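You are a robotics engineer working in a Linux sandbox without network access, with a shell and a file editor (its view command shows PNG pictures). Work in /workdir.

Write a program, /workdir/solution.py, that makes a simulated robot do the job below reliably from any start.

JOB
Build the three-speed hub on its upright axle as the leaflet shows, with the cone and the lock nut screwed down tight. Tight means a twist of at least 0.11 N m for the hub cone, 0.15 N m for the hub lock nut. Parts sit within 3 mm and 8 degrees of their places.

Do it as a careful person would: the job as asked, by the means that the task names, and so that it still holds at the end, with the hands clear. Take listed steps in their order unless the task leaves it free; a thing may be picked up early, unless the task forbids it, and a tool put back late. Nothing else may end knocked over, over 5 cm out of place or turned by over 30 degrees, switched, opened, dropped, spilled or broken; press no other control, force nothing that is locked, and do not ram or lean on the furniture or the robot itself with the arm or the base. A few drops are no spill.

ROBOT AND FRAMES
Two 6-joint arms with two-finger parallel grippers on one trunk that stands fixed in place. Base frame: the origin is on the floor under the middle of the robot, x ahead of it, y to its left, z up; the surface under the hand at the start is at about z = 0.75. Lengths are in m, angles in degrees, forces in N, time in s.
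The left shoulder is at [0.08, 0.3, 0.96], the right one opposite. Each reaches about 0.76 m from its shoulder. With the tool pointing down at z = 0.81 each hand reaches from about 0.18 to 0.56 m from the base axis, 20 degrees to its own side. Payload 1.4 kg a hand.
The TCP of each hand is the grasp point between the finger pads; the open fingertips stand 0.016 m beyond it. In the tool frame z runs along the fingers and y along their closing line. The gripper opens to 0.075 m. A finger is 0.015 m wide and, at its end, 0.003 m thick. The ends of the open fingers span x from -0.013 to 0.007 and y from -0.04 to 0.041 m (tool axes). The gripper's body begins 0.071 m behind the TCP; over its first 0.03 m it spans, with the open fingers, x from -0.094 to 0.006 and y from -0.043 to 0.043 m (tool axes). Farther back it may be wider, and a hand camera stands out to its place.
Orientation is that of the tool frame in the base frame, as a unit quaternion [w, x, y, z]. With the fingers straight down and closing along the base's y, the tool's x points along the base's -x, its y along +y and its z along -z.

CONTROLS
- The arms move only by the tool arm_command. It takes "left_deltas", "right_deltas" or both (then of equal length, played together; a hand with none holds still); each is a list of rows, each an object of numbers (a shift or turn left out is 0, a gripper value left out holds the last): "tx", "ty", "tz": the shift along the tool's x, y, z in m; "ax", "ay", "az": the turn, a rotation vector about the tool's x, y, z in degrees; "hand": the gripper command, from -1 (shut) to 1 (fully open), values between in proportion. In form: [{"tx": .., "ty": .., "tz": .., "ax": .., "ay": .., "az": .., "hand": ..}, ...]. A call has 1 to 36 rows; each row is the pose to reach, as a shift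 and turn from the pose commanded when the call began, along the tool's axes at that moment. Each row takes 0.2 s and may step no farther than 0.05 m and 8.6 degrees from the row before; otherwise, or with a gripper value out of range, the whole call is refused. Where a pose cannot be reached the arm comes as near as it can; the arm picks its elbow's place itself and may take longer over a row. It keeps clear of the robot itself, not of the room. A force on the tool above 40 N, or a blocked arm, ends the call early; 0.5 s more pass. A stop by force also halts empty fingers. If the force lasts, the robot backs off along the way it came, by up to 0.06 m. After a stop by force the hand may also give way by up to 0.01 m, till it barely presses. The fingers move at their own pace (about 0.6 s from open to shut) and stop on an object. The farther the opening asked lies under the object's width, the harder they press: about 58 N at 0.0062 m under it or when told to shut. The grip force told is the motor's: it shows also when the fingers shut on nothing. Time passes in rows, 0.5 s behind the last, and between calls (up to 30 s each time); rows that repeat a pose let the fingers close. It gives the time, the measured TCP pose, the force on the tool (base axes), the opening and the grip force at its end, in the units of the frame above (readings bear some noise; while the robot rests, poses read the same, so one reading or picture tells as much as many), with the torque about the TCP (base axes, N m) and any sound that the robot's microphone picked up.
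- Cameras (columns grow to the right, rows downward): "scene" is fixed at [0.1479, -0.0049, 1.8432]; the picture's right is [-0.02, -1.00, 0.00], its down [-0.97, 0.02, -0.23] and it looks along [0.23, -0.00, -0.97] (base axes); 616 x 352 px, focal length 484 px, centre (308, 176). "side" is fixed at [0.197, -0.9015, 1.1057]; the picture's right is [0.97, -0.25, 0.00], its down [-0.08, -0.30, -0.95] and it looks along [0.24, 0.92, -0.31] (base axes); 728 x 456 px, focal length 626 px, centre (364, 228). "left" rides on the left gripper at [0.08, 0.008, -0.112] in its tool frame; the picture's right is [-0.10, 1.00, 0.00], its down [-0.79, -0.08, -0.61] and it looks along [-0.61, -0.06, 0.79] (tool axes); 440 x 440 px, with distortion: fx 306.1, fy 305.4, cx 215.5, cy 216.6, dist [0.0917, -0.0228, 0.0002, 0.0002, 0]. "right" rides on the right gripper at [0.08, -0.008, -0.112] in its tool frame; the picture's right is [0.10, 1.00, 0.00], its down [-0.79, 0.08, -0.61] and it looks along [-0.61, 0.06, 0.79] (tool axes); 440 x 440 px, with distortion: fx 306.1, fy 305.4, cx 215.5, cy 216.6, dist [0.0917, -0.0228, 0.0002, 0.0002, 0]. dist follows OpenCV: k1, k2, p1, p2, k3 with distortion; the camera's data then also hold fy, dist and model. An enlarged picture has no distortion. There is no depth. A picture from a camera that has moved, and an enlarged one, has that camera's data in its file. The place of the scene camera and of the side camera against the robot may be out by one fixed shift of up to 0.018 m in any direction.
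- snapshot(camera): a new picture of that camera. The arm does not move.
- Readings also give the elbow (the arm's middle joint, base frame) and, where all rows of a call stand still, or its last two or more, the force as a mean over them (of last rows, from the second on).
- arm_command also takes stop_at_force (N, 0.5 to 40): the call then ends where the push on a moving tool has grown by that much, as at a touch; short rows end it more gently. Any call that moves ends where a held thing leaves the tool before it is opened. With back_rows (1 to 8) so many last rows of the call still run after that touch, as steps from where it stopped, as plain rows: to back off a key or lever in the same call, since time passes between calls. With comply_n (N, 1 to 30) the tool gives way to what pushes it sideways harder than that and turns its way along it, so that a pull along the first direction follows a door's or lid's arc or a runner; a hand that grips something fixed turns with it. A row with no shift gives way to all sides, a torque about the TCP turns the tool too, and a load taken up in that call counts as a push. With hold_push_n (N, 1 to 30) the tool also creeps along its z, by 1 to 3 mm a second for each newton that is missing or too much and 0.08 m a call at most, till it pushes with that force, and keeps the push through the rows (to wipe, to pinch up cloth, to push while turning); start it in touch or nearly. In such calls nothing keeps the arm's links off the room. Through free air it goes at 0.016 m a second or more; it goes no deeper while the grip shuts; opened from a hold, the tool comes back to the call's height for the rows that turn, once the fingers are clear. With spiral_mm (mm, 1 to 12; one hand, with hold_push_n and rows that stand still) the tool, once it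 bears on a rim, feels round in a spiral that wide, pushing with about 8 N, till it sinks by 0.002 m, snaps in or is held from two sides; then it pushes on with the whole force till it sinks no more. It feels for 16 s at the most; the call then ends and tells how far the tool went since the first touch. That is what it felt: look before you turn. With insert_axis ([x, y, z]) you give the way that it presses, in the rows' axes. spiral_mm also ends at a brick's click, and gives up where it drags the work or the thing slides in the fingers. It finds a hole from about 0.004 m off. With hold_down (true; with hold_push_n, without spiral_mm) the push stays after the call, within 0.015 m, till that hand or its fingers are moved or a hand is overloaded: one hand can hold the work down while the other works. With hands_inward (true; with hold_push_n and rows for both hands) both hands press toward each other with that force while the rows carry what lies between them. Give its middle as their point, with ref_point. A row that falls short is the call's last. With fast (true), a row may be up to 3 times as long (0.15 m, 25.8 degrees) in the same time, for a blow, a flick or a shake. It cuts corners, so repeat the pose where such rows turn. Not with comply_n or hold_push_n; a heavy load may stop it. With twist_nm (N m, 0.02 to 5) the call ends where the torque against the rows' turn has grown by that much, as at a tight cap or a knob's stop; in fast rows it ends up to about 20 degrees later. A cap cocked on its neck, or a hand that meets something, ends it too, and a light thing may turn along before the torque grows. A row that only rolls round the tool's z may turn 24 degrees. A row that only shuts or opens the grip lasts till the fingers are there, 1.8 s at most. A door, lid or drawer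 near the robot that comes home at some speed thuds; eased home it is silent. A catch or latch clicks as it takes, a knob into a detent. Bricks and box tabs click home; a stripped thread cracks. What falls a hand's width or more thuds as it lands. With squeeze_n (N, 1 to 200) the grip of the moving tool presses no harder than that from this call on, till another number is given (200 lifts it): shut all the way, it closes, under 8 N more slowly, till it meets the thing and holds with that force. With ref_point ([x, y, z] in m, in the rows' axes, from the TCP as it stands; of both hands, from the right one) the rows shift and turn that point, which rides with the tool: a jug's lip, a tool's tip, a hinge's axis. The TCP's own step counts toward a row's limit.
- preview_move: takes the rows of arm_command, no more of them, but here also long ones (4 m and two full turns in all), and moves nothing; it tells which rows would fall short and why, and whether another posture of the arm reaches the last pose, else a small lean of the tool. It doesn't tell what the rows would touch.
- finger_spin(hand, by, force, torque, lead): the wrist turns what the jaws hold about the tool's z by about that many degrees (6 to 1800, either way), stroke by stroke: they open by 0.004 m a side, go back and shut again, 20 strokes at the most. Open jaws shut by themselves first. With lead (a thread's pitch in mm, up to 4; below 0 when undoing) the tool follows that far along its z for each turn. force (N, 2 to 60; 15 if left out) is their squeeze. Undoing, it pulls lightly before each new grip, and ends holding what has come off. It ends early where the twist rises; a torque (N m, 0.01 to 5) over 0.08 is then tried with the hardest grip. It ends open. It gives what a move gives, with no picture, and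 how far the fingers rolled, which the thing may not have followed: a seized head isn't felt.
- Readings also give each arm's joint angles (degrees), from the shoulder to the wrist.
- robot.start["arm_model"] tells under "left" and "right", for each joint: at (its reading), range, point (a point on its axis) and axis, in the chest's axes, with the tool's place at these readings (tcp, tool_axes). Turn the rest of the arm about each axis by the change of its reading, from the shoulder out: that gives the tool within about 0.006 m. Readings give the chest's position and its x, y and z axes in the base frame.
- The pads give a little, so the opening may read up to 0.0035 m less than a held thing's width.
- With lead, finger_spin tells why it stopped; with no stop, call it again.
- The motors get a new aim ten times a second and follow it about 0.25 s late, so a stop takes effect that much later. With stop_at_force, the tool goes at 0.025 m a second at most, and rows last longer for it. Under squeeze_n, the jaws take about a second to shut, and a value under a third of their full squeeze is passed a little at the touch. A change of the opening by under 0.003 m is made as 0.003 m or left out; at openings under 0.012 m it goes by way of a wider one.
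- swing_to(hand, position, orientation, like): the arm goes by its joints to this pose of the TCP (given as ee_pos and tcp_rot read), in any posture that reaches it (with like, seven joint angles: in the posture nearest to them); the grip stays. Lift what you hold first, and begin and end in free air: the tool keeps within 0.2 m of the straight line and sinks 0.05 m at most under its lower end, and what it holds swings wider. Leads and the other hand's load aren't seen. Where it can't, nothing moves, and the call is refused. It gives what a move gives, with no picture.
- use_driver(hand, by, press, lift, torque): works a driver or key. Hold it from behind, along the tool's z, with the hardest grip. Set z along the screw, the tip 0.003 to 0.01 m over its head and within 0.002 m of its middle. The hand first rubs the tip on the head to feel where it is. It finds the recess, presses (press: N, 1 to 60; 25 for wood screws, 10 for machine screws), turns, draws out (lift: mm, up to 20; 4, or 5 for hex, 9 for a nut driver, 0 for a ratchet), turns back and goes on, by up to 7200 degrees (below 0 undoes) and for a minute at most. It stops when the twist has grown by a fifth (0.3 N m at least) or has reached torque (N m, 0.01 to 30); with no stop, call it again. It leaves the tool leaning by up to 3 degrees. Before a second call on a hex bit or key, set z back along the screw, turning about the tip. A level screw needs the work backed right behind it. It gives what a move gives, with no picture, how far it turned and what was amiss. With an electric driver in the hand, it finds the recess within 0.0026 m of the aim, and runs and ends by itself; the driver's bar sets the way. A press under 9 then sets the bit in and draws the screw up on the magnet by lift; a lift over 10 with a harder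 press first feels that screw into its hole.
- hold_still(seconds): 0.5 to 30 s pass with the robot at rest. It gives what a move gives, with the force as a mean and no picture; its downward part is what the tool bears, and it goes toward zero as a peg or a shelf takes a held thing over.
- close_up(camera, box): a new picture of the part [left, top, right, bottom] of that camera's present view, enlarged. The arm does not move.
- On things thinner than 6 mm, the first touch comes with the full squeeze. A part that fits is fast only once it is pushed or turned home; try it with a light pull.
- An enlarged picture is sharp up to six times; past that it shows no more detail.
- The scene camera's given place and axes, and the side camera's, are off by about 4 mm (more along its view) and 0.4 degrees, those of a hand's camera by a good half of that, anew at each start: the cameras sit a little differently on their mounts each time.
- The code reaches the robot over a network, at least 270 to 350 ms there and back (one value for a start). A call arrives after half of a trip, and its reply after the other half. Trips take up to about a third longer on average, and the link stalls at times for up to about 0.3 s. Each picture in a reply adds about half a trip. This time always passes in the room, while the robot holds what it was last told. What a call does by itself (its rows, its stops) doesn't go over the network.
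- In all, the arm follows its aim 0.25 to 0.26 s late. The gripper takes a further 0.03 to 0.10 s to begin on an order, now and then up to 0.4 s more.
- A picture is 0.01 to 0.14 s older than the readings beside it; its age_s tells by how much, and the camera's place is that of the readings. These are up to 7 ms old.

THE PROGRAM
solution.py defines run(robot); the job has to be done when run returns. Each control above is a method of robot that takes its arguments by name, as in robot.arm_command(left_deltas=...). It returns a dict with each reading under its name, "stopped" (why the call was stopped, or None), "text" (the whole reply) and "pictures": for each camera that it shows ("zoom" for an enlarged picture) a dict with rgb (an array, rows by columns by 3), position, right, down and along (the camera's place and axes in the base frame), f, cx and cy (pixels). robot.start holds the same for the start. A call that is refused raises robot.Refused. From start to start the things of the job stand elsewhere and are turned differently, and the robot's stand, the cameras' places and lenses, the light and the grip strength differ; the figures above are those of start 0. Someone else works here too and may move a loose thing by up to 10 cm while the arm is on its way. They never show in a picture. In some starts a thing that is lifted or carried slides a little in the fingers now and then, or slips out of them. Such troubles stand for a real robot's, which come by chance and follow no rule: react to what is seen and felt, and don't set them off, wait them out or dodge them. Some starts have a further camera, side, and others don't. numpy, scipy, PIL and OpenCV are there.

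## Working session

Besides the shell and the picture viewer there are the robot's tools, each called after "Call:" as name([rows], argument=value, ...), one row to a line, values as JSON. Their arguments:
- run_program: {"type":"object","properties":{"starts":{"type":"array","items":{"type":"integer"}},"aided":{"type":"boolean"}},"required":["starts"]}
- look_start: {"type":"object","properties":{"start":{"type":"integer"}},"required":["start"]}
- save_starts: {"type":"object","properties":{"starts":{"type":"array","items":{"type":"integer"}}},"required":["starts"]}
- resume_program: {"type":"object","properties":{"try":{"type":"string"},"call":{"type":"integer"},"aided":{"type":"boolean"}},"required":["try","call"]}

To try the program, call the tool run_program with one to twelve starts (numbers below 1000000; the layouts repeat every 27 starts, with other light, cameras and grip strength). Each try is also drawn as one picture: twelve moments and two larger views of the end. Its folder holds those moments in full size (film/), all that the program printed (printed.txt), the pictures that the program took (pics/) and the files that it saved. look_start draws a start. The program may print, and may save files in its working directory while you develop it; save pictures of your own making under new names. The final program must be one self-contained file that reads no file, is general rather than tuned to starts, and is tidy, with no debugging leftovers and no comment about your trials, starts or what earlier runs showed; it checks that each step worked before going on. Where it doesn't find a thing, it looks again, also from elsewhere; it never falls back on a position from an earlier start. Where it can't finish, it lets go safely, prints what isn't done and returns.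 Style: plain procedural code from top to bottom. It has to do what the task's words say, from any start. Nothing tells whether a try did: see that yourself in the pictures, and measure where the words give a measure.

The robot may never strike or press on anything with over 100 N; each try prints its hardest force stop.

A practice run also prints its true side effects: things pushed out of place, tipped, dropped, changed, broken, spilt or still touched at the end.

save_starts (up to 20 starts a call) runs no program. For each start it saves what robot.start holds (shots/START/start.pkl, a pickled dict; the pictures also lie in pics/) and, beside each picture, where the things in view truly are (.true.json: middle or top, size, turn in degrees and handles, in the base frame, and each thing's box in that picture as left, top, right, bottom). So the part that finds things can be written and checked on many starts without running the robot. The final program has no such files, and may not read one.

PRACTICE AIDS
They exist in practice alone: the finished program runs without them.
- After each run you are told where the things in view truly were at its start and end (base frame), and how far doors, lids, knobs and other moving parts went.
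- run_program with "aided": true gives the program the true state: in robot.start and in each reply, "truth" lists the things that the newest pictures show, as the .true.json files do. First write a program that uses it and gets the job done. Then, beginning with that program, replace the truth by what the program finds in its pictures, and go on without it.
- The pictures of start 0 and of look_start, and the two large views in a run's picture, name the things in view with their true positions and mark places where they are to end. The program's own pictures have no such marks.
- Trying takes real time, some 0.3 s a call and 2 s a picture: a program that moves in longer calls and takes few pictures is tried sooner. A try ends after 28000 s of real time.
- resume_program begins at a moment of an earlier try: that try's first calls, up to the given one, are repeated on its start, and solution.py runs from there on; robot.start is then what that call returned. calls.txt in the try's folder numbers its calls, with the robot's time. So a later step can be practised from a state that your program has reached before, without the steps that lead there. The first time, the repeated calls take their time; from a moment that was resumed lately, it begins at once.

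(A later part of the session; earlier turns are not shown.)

```bash
cd /workdir; cat src/g_search.py
```

```text
# ---------------------------------------------------------------- telling parts from the wood

WOOD = np.array([0.20, 0.32], np.float32)
# For each colour: its tint against the wood, and the least and the most that it stands out.
COLOURS = {"brass": ((0.08, 0.6), 0, 2), "grey": ((-0.2, -0.3), 0, 0.7), "blue": ((-0.34, -0.68), 0.55, 2),
           "green": ((-0.9, 0.1), 0.4, 3), "red": ((0.66, -0.2), 0.3, 3)}
# The gear ring's wall may mirror the wood, so that only its top stands out.
GEAR_RING_TOP = [slab(41.9, 42.4, 24.2, 21)]
KINDS = list({kind.name: kind for kind in ORDER}.values())


def against_wood(view):
    """Each pixel's tint less that of the wood round it, and how far apart the two are."""
    tint = (tints(view)[..., :2] - view.arm.grey).astype(np.float32)
    coarse = cv2.resize(tint, (55, 55), interpolation=cv2.INTER_AREA)
    wood = np.broadcast_to(WOOD, coarse.shape)
    for blur, within in ((25, 0.18), (8, 0.12), (5, 0.1)):
        like = (np.linalg.norm((coarse - wood) * (1.5, 1), axis=2, keepdims=True) < within).astype(np.float32)
        wood = (cv2.GaussianBlur(coarse * like, (0, 0), blur) + 0.01 * wood) / (cv2.GaussianBlur(like, (0, 0), blur)[..., None] + 0.01)
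    tint = tint - cv2.resize(wood, tint.shape[1::-1])
    return tint, np.linalg.norm(tint * (1.5, 1), axis=2)


def silhouette(view, shape, T, shrink=1):
    """The pixels that a shape or a tuple of convex solids covers at pose T (camera frame)."""
    mask = np.zeros((view.rgb.shape[0] // shrink, view.rgb.shape[1] // shrink), np.uint8)

    def pixels(points):
        return (((to_pixels(view, apply(T, points)) + 0.5) / shrink - 0.5).clip(-3000, 3000) * 8).round().astype(np.int32)

    for piece in shape:
        if isinstance(shape, tuple):
            cv2.fillConvexPoly(mask, cv2.convexHull(pixels(piece.corners)), 1, shift=3)
        else:
            for z in np.linspace(piece["low"], piece["high"], 2 + int((piece["high"] - piece["low"]) / 1.5)):
                cv2.fillPoly(mask, [pixels(np.c_[loop, np.full(len(loop), z)]) for loop in piece["loops"]], 1, shift=3)
    return mask


def grown(mask, radius):
    return cv2.dilate(mask.astype(np.uint8), cv2.getStructuringElement(cv2.MORPH_ELLIPSE, (2 * int(radius) + 1,) * 2))


def colour_map(tint, apart, colour):
    """For each pixel: 1 if it has a part's colour, 0 if it is wood, a little for any other colour."""
    middle, least, most = COLOURS[colour]
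    alike = (tint @ unit(np.array(middle)) > 0.8 * np.linalg.norm(tint, axis=2)) & (apart > least) & (apart < most)
    return np.clip((apart - 0.08) / 0.1, 0, 1) * np.where(alike, 1.0, 0.25)


def known_pixels(job, view, margin):
    """The pixels that show the gripper, the stand, the leaflet or a part already found, widened by margin millimetres."""
    back, size = inverse(view.eye), np.array(view.rgb.shape[1::-1])
    mask = silhouette(view, gripper_solids(view.arm.width, 2.5)[:-1], inverse(view.arm.mount))
    for shape, T in [(STAND + AXLE, job.stand), (job.leaflet, np.eye(4))] + [(part.kind.shape, part.pose) for part in job.parts]:
        depth = max((back @ T)[2, 3], 200) if isinstance(shape, list) else 400
        if isinstance(shape, tuple) or (np.abs(to_pixels(view, (back @ T)[:3, 3]) - size / 2) < size / 2 + 170 * view.f / depth).all():
            mask |= grown(silhouette(view, shape, back @ T), 1 + margin * view.f / depth)
    return mask > 0


def slide(view, shape, at, maps):
    """Slides a shape's silhouette over the picture. Returns how well it fills a patch of its colour, and the pose there."""
    like, odd, free = maps
    T = inverse(view.eye) @ at
    inside = silhouette(view, shape, T, 4)
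    ring = grown(inside, 2 + view.f / T[2, 3]) - grown(inside, 1)
    if not inside.any():
        return 0.0, at
    x, y, w, h = cv2.boundingRect(ring | inside)

    def total(image, mask):
        return cv2.filter2D(image, -1, mask[y:y + h, x:x + w].astype(np.float32), borderType=cv2.BORDER_CONSTANT)

    seen = total(free, inside)
    fill = total(like * free, inside) / np.maximum(seen, 0.75 * inside.sum()) - total(odd * free, ring) / np.maximum(total(free, ring), 1)
    row, column = np.unravel_index(fill.argmax(), fill.shape)
    shift = 4 * np.array([column - x - w // 2, row - y - h // 2])
    return fill.max(), pose(on_level(view, to_pixels(view, T[:3, 3]) + shift, TABLE) - at[:3, 3]) @ at


def fit_lying(view, kind, at, reach, screens):
    """Fits a part that lies near a pose, whichever way it is turned. Returns its pose and the share of its edges found."""
    spread = (reach, reach, 1, 0.3, 0.3, 5 if kind.period else 0.01)
    fits = [locate([view], kind.shape, at, spread, reach, screens)]
    if kind.period:
        back, middle = inverse(view.eye), pose((kind.middle, 0, 0))
        turned = [fits[0][0] @ middle @ spin(turn) @ inverse(middle) for turn in np.arange(7.5, kind.period - 3, 7.5)]
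        turned.sort(key=lambda T: -edge_score(view, kind.shape, back @ T))
        fits += [locate([view], kind.shape, T, spread, 2, screens) for T in turned[:1 + int(kind.period // 120)]]
    T, found = max(fits, key=lambda fit: fit[1])
    return pose(T[:3, 3], (0, 0, heading(T[:, 0]))), found


def identify(job, view):
    """The best match between a kind of part and something unknown in an enlarged picture, as a part with its score."""
    tint, apart = against_wood(view)
    free, odd = (cv2.resize(image.astype(np.float32), None, fx=0.25, fy=0.25, interpolation=cv2.INTER_AREA)
                 for image in (~known_pixels(job, view, 1.5), apart > 0.16))
    likes = {colour: cv2.resize(colour_map(tint, apart, colour).astype(np.float32), free.shape[::-1], interpolation=cv2.INTER_AREA)
             for colour in COLOURS}
    guesses = []
    for kind in KINDS:
        middle = on_level(view, np.array(view.rgb.shape[1::-1]) / 2, TABLE + kind.height / 2) * (1, 1, 0) + UP * TABLE
        yaws = np.arange(0, kind.period or 1, 6.5 if kind is DRIVER else 15 if kind in (PAWL, CLUTCH) else 30)
        slid = [slide(view, shape, pose(middle, (0, 0, yaw)) @ pose((-kind.middle, 0, 0)), (likes[kind.colour], odd, free))
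                for yaw in yaws for shape in [kind.shape] + [GEAR_RING_TOP] * (kind is GEAR_RING)]
        guesses.append((*max(slid, key=lambda guess: guess[0]), kind))
    parts = []
    for fill, at, kind in sorted(guesses, key=lambda guess: -guess[0])[:4]:
        if fill > 0.2:
            T, found = fit_lying(view, kind, at, 3, screens_near(job, at[:3, 3]))
            T[2, 3] = TABLE
            parts.append(SimpleNamespace(kind=kind, pose=T, score=found * (0.5 + 0.5 * fill), fitted=False, done=False,
                                         base=None, seat=None, way=None))
    note("identify", view, sorted(parts, key=lambda part: -part.score))
    return max(parts, key=lambda part: part.score, default=None)


# ---------------------------------------------------------------- searching the table

CELL = 5
CELLS = np.stack(np.meshgrid(np.arange(170, 900, CELL), np.arange(-660, 661, CELL), [TABLE], indexing="ij"), -1)[:, :, 0]
LEAFLET = np.r_[box((-3, 250), (-220, 220), (0,)), box((110, 150), (-220, 220), (270,))]


def within_table(job, points):
    return ((points[..., :2] > job.table[0]) & (points[..., :2] < job.table[1])).all(-1)


def map_room(job, wood, looked):
    """Takes the table's edges from where wood was seen, and the leaflet from the wide patch behind the stand without any."""
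    solid = cv2.morphologyEx(wood.astype(np.uint8), cv2.MORPH_OPEN, np.ones((5, 5)))
    xs, ys = CELLS[solid.sum(1) > 12, 0, 0], CELLS[0, solid.sum(0) > 12, 1]
    if len(xs) and len(ys):
        job.table = np.array([(xs.min(), ys.min()), (xs.max(), ys.max())])
        left, back = max(ys.max(), 400), max(xs.max(), 760)
        job.walls = TRUNK + (convex(box((-400, 2000), (left, 2000), (0, 2000))), convex(box((back, 2000), (-2000, 2000), (0, 2000))))
    offsets = np.stack(np.meshgrid(*[np.arange(-250, 251, CELL)] * 2, indexing="ij"), -1)
    behind_stand, best = (CELLS[..., 0] > job.stand[0, 3] + 70) & (np.abs(CELLS[..., 1] - job.stand[1, 3]) < 250), 1.35
    for yaw in range(-20, 21, 2):
        depth, side = offsets @ toward(yaw)[:2], np.abs(offsets @ toward(yaw + 90)[:2])
        inside = (depth > 0) & (depth < 80) & (side < 210)
        around = (depth > -30) & (depth < 80) & (side < 240) & ~inside
        score = behind_stand * sum(cv2.filter2D(image.astype(np.float32), -1, np.float32(mask / mask.sum()), borderType=cv2.BORDER_CONSTANT)
                                   for image, mask in ((looked & ~wood, inside), (wood, around)))
        if score.max() > best:
            best, foot = score.max(), pose(CELLS.reshape(-1, 3)[score.argmax()], (0, 0, yaw))
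            job.leaflet = (convex(apply(foot, LEAFLET)),)


def wood_cells(view, apart, gripper):
    """The cells of the table that a picture shows as bare wood, and those that it shows at all."""
    local = apply(inverse(view.eye), CELLS)
    pixels, near = to_pixels(view, local), (local[..., 2] > 50) & (np.linalg.norm(local, axis=2) < 700)
    plain = (apart < 0.11) & (np.linalg.norm((tints(view)[..., :2] - view.arm.grey - WOOD) * (1.5, 1), axis=2) < 0.22)
    plain &= grown(cv2.erode(np.uint8(apart > 0.16), np.ones((2, 2))), 3) == 0
    return (near & (sample(np.float32(image & ~gripper), pixels) > 0.9) for image in (plain, np.ones_like(plain)))


def odd_patches(job, view, apart, gripper):
    """The places and widths of patches on the table that are neither wood nor anything known, the largest first."""
    rows, columns = np.indices(apart.shape)
    odd = (apart > 0.16) & ~known_pixels(job, view, 5) & within_table(job, on_level(view, np.dstack([columns, rows]), TABLE))
    odd = cv2.morphologyEx(cv2.morphologyEx(odd.astype(np.uint8), cv2.MORPH_OPEN, np.ones((2, 2))), cv2.MORPH_CLOSE, np.ones((5, 5)))
    count, labels, stats, _ = cv2.connectedComponentsWithStats(odd)
    cut = grown(gripper, 2) > 0
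    cut[:3] = cut[:, :3] = cut[:, -3:] = True
    patches = []
    for k in 1 + np.argsort(-stats[1:count, cv2.CC_STAT_AREA]):
        place = on_level(view, stats[k, :2] + stats[k, 2:4] / 2, TABLE + 8)
        scale = apply(inverse(view.eye), place)[2] / view.f
        area, width = stats[k, cv2.CC_STAT_AREA] * scale ** 2, stats[k, 2:4].max() * scale
        if area > max(45, 0.1 * width ** 2) and width < 190 and np.linalg.norm(place - view.eye[:3, 3]) < 580 and not cut[labels == k].any():
            patches.append((place, width))
    return patches


def middle_of(part):
    return apply(part.pose, (part.kind.middle, 0, 0))


def cut_off(view, part):
    pixels = to_pixels(view, apply(inverse(view.eye) @ part.pose, part.kind.studs))
    return (pixels < 2).any() or (pixels > np.array(view.rgb.shape[1::-1]) - 3).any()


def name_patch(job, arm, place, width):
    """Enlarges a patch and notes the parts in it. Tells whether there were any."""
    view, count = close_up(arm, place, 1.3 * width + 25), len(job.parts)
    while (part := identify(job, view)) is not None and part.score > 0.44:
        if cut_off(view, part):
            whole = identify(job, close_up(arm, middle_of(part) + UP * part.kind.height / 2, 2.6 * part.kind.radius + 25))
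            part = whole if whole is not None and whole.score > 0.44 else part
        rivals = [other for other in job.parts if not other.fitted
                  and np.linalg.norm((middle_of(other) - middle_of(part))[:2]) < 0.7 * (other.kind.radius + part.kind.radius)]
        if any(other.score >= part.score for other in rivals):
            break
        job.parts = [other for other in job.parts if all(other is not rival for rival in rivals)] + [part]
        note("FOUND", part.kind.name, middle_of(part)[:2], heading(part.pose[:, 0]), part.score)
    return len(job.parts) > count


def lookouts(arm):
    """Poses high above the table from which the arm can look over it."""
    poses = [tool_pose(arm.points[0] * (1, 1, 0) + reach * toward(yaw) + (0, 0, 1000), yaw, pitch) for reach in range(170, 471, 60)
             for yaw in arm.outward * np.arange(-75, 61, 15) for pitch in (-12, 0, 12, 24)]
    return [T for T in poses if 170 < T[0, 3] < 530 and arm.outward * T[1, 3] > 0 and reaches(arm, T, 5)]


def in_sight(arm, T, cells, screens):
    """Which cells the camera sees from near by and past the shut fingers and the screens, with the tool at T."""
    eye = T @ arm.mount
    local = apply(inverse(eye), cells)
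    across, down = np.abs(local[:, 0]) / np.maximum(local[:, 2], 1), local[:, 1] / np.maximum(local[:, 2], 1)
    seen = (np.linalg.norm(local, axis=1) < 530) & (across < 0.62) & (down > -0.62) & (down < np.minimum(0.3, 1.3 * across - 0.24))
    seen[seen] = ~covered(screens, cells[seen], eye[:3, 3])
    return seen


def tall_things(job):
    solids = [apply(job.stand, prism(10, 0, AXLE_TIP)), apply(job.stand, box((-22, 22), (-26, 26), (0, 20)))]
    solids += [apply(part.pose, prism(part.kind.radius, 0, part.kind.height)) for part in job.parts if part.pose[2, 3] + part.kind.height > TABLE + 20]
    return tuple(convex(corners) for corners in solids) + job.leaflet


def taken_cells(job):
    """The cells under and close round the stand, the leaflet and the parts already found."""
    taken = (np.abs(apply(inverse(job.stand), CELLS)[..., :2]) < (42, 62)).all(2)
    for solid in job.leaflet:
        taken |= distance_to(solid, CELLS.reshape(-1, 3) + 5 * UP).reshape(taken.shape) < 8
    for part in job.parts:
        taken |= np.linalg.norm((CELLS - middle_of(part))[..., :2], axis=2) < part.kind.radius + 7
    return taken


def go_to_lookout(job, weights, least):
    """Moves the arm that can see most of the weighted cells for the shortest way. Returns it, or None if none sees enough."""
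    cells, weights, screens = CELLS[weights > 0], weights[weights > 0], tall_things(job)
    stride, options = 1 + len(cells) // 1200, []
    for arm in job.arms:
        other = other_arm(job, arm)
        for T in arm.lookouts:
            gain = stride * weights[::stride] @ in_sight(arm, T, cells[::stride], screens)
            way = np.linalg.norm(difference(T, arm.aim) * (1, 1, 1, 4, 4, 4))
            if gain > least and way > 50:
                options.append((gain / (600 + way + np.linalg.norm(difference(parking_pose(other), other.aim)[:3])), arm, T))
    for _, arm, T in sorted(options, key=lambda option: -option[0]):
        if clearance(job, T, gripper_solids(0), job.fixed_points) > 15:
            make_room(job, arm, T)
            if arm.opening:
                set_fingers(arm, 0, squeeze_n=200)
            if plan_route(job, arm, arm.aim, T):
                travel(job, arm, T)
                return arm
    return None


def missing(job):
    return [kind for kind in KINDS if sum(part.kind is kind for part in job.parts) < sum(other is kind for other in ORDER)]


def search(job, near=None, mapping=False):
    """Looks over the table, or the part of it near a point, for parts not yet found; with mapping, also for its edges."""
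    area = (np.abs(CELLS[..., 1] - job.stand[1, 3]) < 500) & (CELLS[..., 0] < 770)
    area &= True if near is None else np.linalg.norm(CELLS[..., :2] - near[:2], axis=2) < 135
    wood, looked, tries, puzzles = np.zeros_like(area), np.zeros_like(area), np.zeros(area.shape), []
    for _ in range(30 if near is None else 6):
        unknown = area & ~wood & ~taken_cells(job) & (within_table(job, CELLS) | (mapping & ~looked))
        unknown = cv2.morphologyEx(unknown.astype(np.uint8), cv2.MORPH_OPEN, np.ones((2, 2))) > 0
        if not missing(job):
            unknown &= mapping & ~looked
        arm = go_to_lookout(job, unknown * 0.3 ** tries, 2 if missing(job) else 400)
        if arm is None:
            break
        view = snapshot(arm)
        apart, gripper = against_wood(view)[1], silhouette(view, gripper_solids(arm.width, 2.5)[:-1], inverse(arm.mount)) > 0
        bare, shown = wood_cells(view, apart, gripper)
        wood, looked = wood | bare, looked | shown
        tries += in_sight(arm, arm.aim, CELLS.reshape(-1, 3), tall_things(job)).reshape(area.shape)
        if mapping:
            map_room(job, wood, looked)
        note("scan", job, view, wood, looked, unknown)
        done = []
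        while missing(job):
            patches = [(place, width) for place, width in odd_patches(job, view, apart, gripper)
                       if sum(np.linalg.norm(place - other) < 15 for other in puzzles + 2 * done) < 2]
            if not patches:
                break
            done.append(patches[0][0])
            if not name_patch(job, arm, *patches[0]):
                puzzles.append(patches[0][0])
```

```bash
cd /workdir; cat src/h_plan.py
```

```text
# ---------------------------------------------------------------- choosing how to hold a part

FINGER_GAP = 4.0
SWING_GAP = 7.5
OVER_BASE = 5.4  # the height at which the fingertips pass over the stand's base plate
CROSSING = 150.0  # how far a hand may reach into the other's half
PITCHES = (0, 10, 20, 25, 30, 35, 40, 45, 50)
# The least and the best lean of the hand, where it takes more than usual to keep it off the axle.
LEANS = {LARGE_CAGE.name: (35, 45), DRIVER.name: (35, 45), BALL_RING.name: (50, 50), SPRING.name: (30, 43), CLUTCH.name: (30, 40),
         CARRIER.name: (25, 36), PLANET.name: (35, 40), GEAR_RING.name: (25, 32)}
TIP, SUN = (AXLE_TIP, 1.6), (SUN_TOP, 0.9)
# For each kind: the heights of its underside at which it has to be lined up, each with the millimetres allowed; its seat's height.
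GATES = {LARGE_CAGE.name: (TIP, SUN), DRIVER.name: (TIP, SUN), BALL_RING.name: ((AXLE_TIP, 4), (54.4, 0.45)), SPRING.name: (TIP, SUN),
         CLUTCH.name: (TIP, SUN), CARRIER.name: (TIP, SUN), PLANET.name: ((99, 0.5),), GEAR_RING.name: ((AXLE_TIP, 4), (92, 0.7)),
         PLATE.name: (TIP, (99, 0.5)), PAWL.name: ((109, 0.5),), SHELL.name: ((AXLE_TIP, 4), (109, 1.5), (92, 0.7)),
         SMALL_CAGE.name: ((AXLE_TIP, 0.7),), CONE.name: ((AXLE_TIP, 0.6),), SPACER.name: ((AXLE_TIP, 0.7),), NUT.name: ((AXLE_TIP, 0.6),)}
SEATS = {LARGE_CAGE.name: 28.3, DRIVER.name: 29.6, BALL_RING.name: 38.4, SPRING.name: 54.7, CLUTCH.name: 63.4, CARRIER.name: 72,
         PLANET.name: 79.7, GEAR_RING.name: 49.4, PLATE.name: 91.8, PAWL.name: 99.7, SHELL.name: 42.5, SMALL_CAGE.name: 121.7,
         CONE.name: 130, SPACER.name: 140.2, NUT.name: 148.2}
# Parts that fit closely round another part.
GUIDES = {BALL_RING.name: DRIVER, GEAR_RING.name: CARRIER, SHELL.name: GEAR_RING}
# The twists in N m at which screwing stops: well above tight, well below what harms the thread.
TWISTS = {CONE.name: 0.2, NUT.name: 0.26}
# Parts that go onto pins: the kind that carries the pins, and the seats in its frame.
PINNED = {PLANET.name: (CARRIER, PLANET_PINS), PAWL.name: (PLATE, [T @ spin(8) for T in PAWL_PINS]),
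          PLATE.name: (CARRIER, [spin(angle) @ pose((0, 0, 20)) for angle in (0, 120, 240)])}


def fitted(job, kind):
    return [part for part in job.parts if part.kind is kind and part.fitted]


def lying(job, kind):
    return [part for part in job.parts if part.kind is kind and not part.fitted]


def free_pins(job, kind):
    """The part whose pins take this kind, and the free seats on it."""
    if kind.name not in PINNED:
        return None, []
    base, seats = PINNED[kind.name]
    return fitted(job, base)[0], [seat for seat in seats if not any(part.seat is seat for part in fitted(job, kind))]


def width_of(kind, grip):
    return 8.0 if kind is PAWL and abs(wrap(grip, 180)) < 45 else kind.width


def hold_of(kind, grip, pitch, lowest=0.0):
    """The tool's pose in a part's frame: the pads' lowest corner at the foot of the band, the part amid the pads."""
    low, high = max(kind.band[0], lowest), kind.band[1]
    slope, height = np.tan(np.radians(pitch)), min(5, (high - low) / 2 + 1)
    front = 13 * np.cos(np.radians(pitch)) + (height - 13 * np.sin(np.radians(pitch))) * np.tan(np.radians(30 - pitch))
    front = min(front, height / max(slope, 0.01))
    T = tool_pose((0, 0, 0), grip, pitch)
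    foot = (kind.middle, 0, low + max(0, -13 * np.sin(np.radians(pitch))))
    return pose(foot - toward(grip) * (front - height * slope) / 2 - apply(T, (6, 0, 15))) @ T


def line_of_sight(arm):
    eye = arm.stated_mount[:3, 3]
    return convex(np.r_[box(*[(-3, 3)] * 3) + eye, box(*[(-5, 5)] * 3) + 0.3 * eye + (0, 0, 6)])


def best_grips(job, arm, part, at, pitch, grips, most=1, gap=FINGER_GAP, lowest=0.0):
    """The grips by which the arm can take a part that lies at a pose, the most natural first, with their costs.

    The fingers come down with that gap to the part, no lower than lowest, and need about as much room on their outside.
    """
    if arm.outward * at[1, 3] < -CROSSING:
        return []
    points = obstacles(job, arm, part, parking_pose(other_arm(job, arm)))
    points = points[(np.linalg.norm(points[:, :2] - at[:2, 3], axis=1) < 230) & (points[:, 2] > TABLE + lowest - 0.3)]
    turns = {grip: abs(wrap(heading(at[:, 0]) + grip - bearing(arm, at[:3, 3]))) for grip in grips}
    found, sight = [], line_of_sight(arm)
    for grip in sorted((grip for grip in grips if turns[grip] < 115), key=turns.get):
        if len(found) >= most and turns[grip] / 40 > sorted(found)[most - 1][0]:
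            break
        T = at @ hold_of(part.kind, grip, pitch, lowest)
        solids, room = gripper_solids(width_of(part.kind, grip) + 2 * gap) + (sight,), 50
        for height in (0, 15, 40, 80):
            room = min(room, clearance(job, raised(T, height), solids, points, floor=False)) if room > gap - 1.5 else room
        near_trunk = min(distance_to(TRUNK[0], apply(T, solid.corners)).min() for solid in solids) < 25
        if room > gap - 1.5 and reaches(arm, T) and reaches(arm, raised(T, 45)) and not (near_trunk and meets_body(arm, T)):
            found.append((turns[grip] / 40 + max(0, 10 - room) / 3 + stretch(arm, T) / 9, grip))
    return sorted(found)[:most]


def over_seat(job, kind, yaw, grip, height):
    """A part's pose at a height over its seat, when the hand holds it by grip and heads along yaw. Pins are on the near side."""
    T = spin(yaw - grip)
    if kind is PAWL:
        T = T @ inverse(PINNED[kind.name][1][0])
        T = pose(-T[:3, 3]) @ spin(yaw - grip)
    if kind is PLANET:
        T = pose(-np.hypot(*PLANET_PINS[0][:2, 3]) * toward(yaw)) @ T
    return pose((*job.stand[:2, 3], TABLE + height - T[2, 3])) @ T


def base_turn(job, kind, yaw, grip):
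    """The least turn of the pins' bearer that brings a free seat under a part brought along yaw, and that seat."""
    base, seats = free_pins(job, kind)
    T = inverse(job.stand) @ over_seat(job, kind, yaw, grip, 0)
    places = [inverse(job.stand) @ base.pose @ seat for seat in seats]
    turns = [wrap(heading(T[:, 3]) - heading(place[:, 3]) if kind is PLANET else heading(T[:, 0]) - heading(place[:, 0])) for place in places]
    best = int(np.argmin(np.abs(turns)))
    return turns[best], seats[best]


def turning_cost(job, kind, yaw, grip):
    """The cost of turning the pins' bearer for a part. For the plate it can't be turned: the gear ring covers it by then."""
    turn = abs(base_turn(job, kind, yaw, grip)[0]) if kind.name in PINNED else 0
    return 0 if turn <= 6 else np.inf if kind is PLATE else 1.5 + turn / 120


def over_hub(job, T, within=45):
    return np.linalg.norm(T[:2, 3] - job.stand[:2, 3]) < within


def off_hub(job, points):
    return points[np.linalg.norm(points[:, :2] - job.stand[:2, 3], axis=1) > 40]


def best_berths(job, arm, kind, pitch):
    """The headings along which the arm can bring a part to its seat, the best watched first, with their costs."""
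    watcher, gates = other_arm(job, arm), GATES[kind.name]
    points, solids = off_hub(job, obstacles(job, arm, None, watcher.post)), gripper_solids(kind.width + 2 * FINGER_GAP)
    natural, found = bearing(arm, job.stand[:3, 3]), []
    for yaw in natural + np.arange(-50, 51, 10):
        poses = [over_seat(job, kind, yaw, 90, z) @ hold_of(kind, 90, pitch) for z in (gates[0][0] + 14, max(gates[-1][0] - 5, SEATS[kind.name]))]
        if all(reaches(arm, T) for T in poses) and min(clearance(job, T, solids, points) for T in poses) > 3:
            found.append((abs(abs(yaw - yaw_of(watcher.post)) - 55) / 20 + abs(yaw - natural) / 40 + stretch(arm, poses[0]) / 7, yaw))
    return sorted(found)


def choose_way(job, part, at, berths, gap=FINGER_GAP):
    """The cheapest way to take a part from a pose straight to its seat, or None."""
    kind, ways = part.kind, []
    lowest, liked = LEANS.get(kind.name, (20, 30))
    for arm in job.arms:
        for pitch in sorted((pitch for pitch in PITCHES if pitch >= lowest), key=lambda pitch: abs(pitch - liked)):
            if (arm.side, pitch) not in berths:
                berths[arm.side, pitch] = best_berths(job, arm, kind, pitch)
            least = abs(pitch - liked) / 8 + extent(arm, at[:3, 3]) / 400 + 0.7 * job.tried.count((arm.side, pitch))
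            if not berths[arm.side, pitch] or any(way.cost < least + berths[arm.side, pitch][0][0] for way in ways):
                continue
            grips = [90] if kind is PAWL else kind.grips
            ends = {grip: min((cost + turning_cost(job, kind, yaw, grip), yaw) for cost, yaw in berths[arm.side, pitch]) for grip in grips}
            grips = [grip for grip in grips if ends[grip][0] < np.inf]
            for cost, grip in best_grips(job, arm, part, at, pitch, grips, 6 if kind is PLATE else 1, gap):
                ways.append(SimpleNamespace(cost=least + cost + ends[grip][0], arm=arm, pitch=pitch, grip=grip, gap=gap, lowest=0.0,
                                            yaw=ends[grip][1]))
    return min(ways, key=lambda way: way.cost, default=None)


def awkward(kind):
    """The cost above which a part is rather moved to a better place first."""
    return 8 if kind.name in PINNED else 6


def free_spots(job, part):
    """Places on the table to put a part down between two grips, the roomiest and nearest to the robot's middle first."""
    points = obstacles(job, job.arms[0], part, pose((0, 0, 3000)))[:, :2]
    spots = [np.array([x, y]) for x in range(300, 481, 20) for y in job.stand[1, 3] + np.arange(-240, 241, 20)]
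    rooms = [np.linalg.norm(points - spot, axis=1).min() - part.kind.radius for spot in spots]
    chosen = []
    for _, k in sorted((np.hypot(spot[0] - 380, spot[1]) / 5 - min(room, 70), k) for k, (spot, room) in enumerate(zip(spots, rooms)) if room > 25):
        if tuple(spots[k]) not in job.tried and all(np.linalg.norm(spots[k] - other) > 55 for other in chosen):
            chosen.append(spots[k])
    return chosen[:10]


def picks(job, part, gap, lowest=0.0):
    """The ways in which a hand can take a part from the table, wherever it is to go."""
    for pitch in PITCHES + (-10, -20):
        for arm in job.arms:
            least = abs(pitch) / 10 if lowest else abs(pitch - 20) / 15
            least += extent(arm, part.pose[:3, 3]) / 400 + 2 * job.tried.count((arm.side, pitch))
            for cost, grip in best_grips(job, arm, part, part.pose, pitch, part.kind.grips, 2 if part.kind is PAWL else 1, gap, lowest):
                yield SimpleNamespace(cost=least + cost, arm=arm, pitch=pitch, grip=grip, gap=gap, lowest=lowest)


def choose_relay(job, part, berths, gap, limit):
    """A way to put a part down where it can be taken anew for its seat at a cost under the limit, or None."""
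    kind, best = part.kind, None
    options = sorted(picks(job, part, gap), key=lambda pick: pick.cost)[:8]
    for spot in free_spots(job, part):
        rated = set()
        for pick in options:
            for turn in (0, 30, -30, 60, -60, 90, -90):
                yaw = round((bearing(pick.arm, spot) + turn - pick.grip) / 15) * 15
                at, key = pose((*spot, TABLE), (0, 0, yaw)) @ pose((-kind.middle, 0, 0)), yaw % 360 if kind is PAWL else 0
                if key not in rated and best_grips(job, pick.arm, part, at, pick.pitch, [pick.grip]):
                    rated.add(key)
                    way = choose_way(job, part, at, berths, FINGER_GAP + 1.5)
                    if way and way.cost < limit:
                        best, limit = SimpleNamespace(**vars(pick), at=at, spot=tuple(spot)), way.cost
                        if limit < awkward(kind) - 2:
                            return best
    return best


def hemmed_in(job, part):
    """Tells whether a part lies so near the stand that the hub, as it will be when the part is due, keeps the fingers from it."""
    due = ORDER.index(part.kind)
    hub = [SimpleNamespace(kind=kind, pose=raised(job.stand, SEATS[kind.name])) for kind in ORDER[:due]]
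    then = SimpleNamespace(**{**vars(job), "parts": hub + [other for other in job.parts if ORDER.index(other.kind) >= due]})
    return over_hub(job, part.pose, 130) and not any(picks(then, part, 2.5))


def choose_rescue(job, part):
    """The best way to take a part away from the stand, if need be with a finger over its base plate; or None."""
    styles = ((0, FINGER_GAP, 0), (1, 2.5, 0), (2, FINGER_GAP, OVER_BASE), (2.5, 2.5, OVER_BASE), (3, 1.5, 0), (5, 1.5, OVER_BASE))
    options = [(pick.cost + cost, pick) for cost, gap, lowest in styles for pick in picks(job, part, gap, lowest)]
    return min(options, key=lambda option: option[0])[1] if options else None


def swing_range(job, arm, part, pitch):
    """The widest run of headings along which the arm can hold a part that sits on the axle, with the other arm parked."""
    points, solids = obstacles(job, arm, part, parking_pose(other_arm(job, arm))), gripper_solids(part.kind.width + 2 * SWING_GAP)
    points = np.r_[off_hub(job, points), apply(job.stand, studs(AXLE[-1:]))]
    natural, ends = bearing(arm, part.pose[:3, 3]), []
    for sense in (-1, 1):
        angle = 0
        while abs(angle) <= 75:
            T = pose(part.pose[:3, 3]) @ hold_of(part.kind, natural + angle, pitch)
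            if not reaches(arm, T, 5) or stretch(arm, T) > 17 or clearance(job, T, solids, points) < 4:
                break
            angle += 5 * sense
        ends.append(natural + angle - 5 * sense)
    return ends


def choose_swing(job, part, least=30):
    """The arm, the pitch and the headings for turning a part on the axle."""
    options = [(arm, pitch, *swing_range(job, arm, part, pitch)) for arm in job.arms for pitch in (25, 30, 35, 40, 45)]
    arm, pitch, low, high = max(options, key=lambda option: min(option[3] - option[2], 130) - option[1] / 2)
    if high - low < least:
        raise Trouble(f"no arm can turn the {part.kind.name}")
    return SimpleNamespace(arm=arm, pitch=pitch, low=low, high=high)
```

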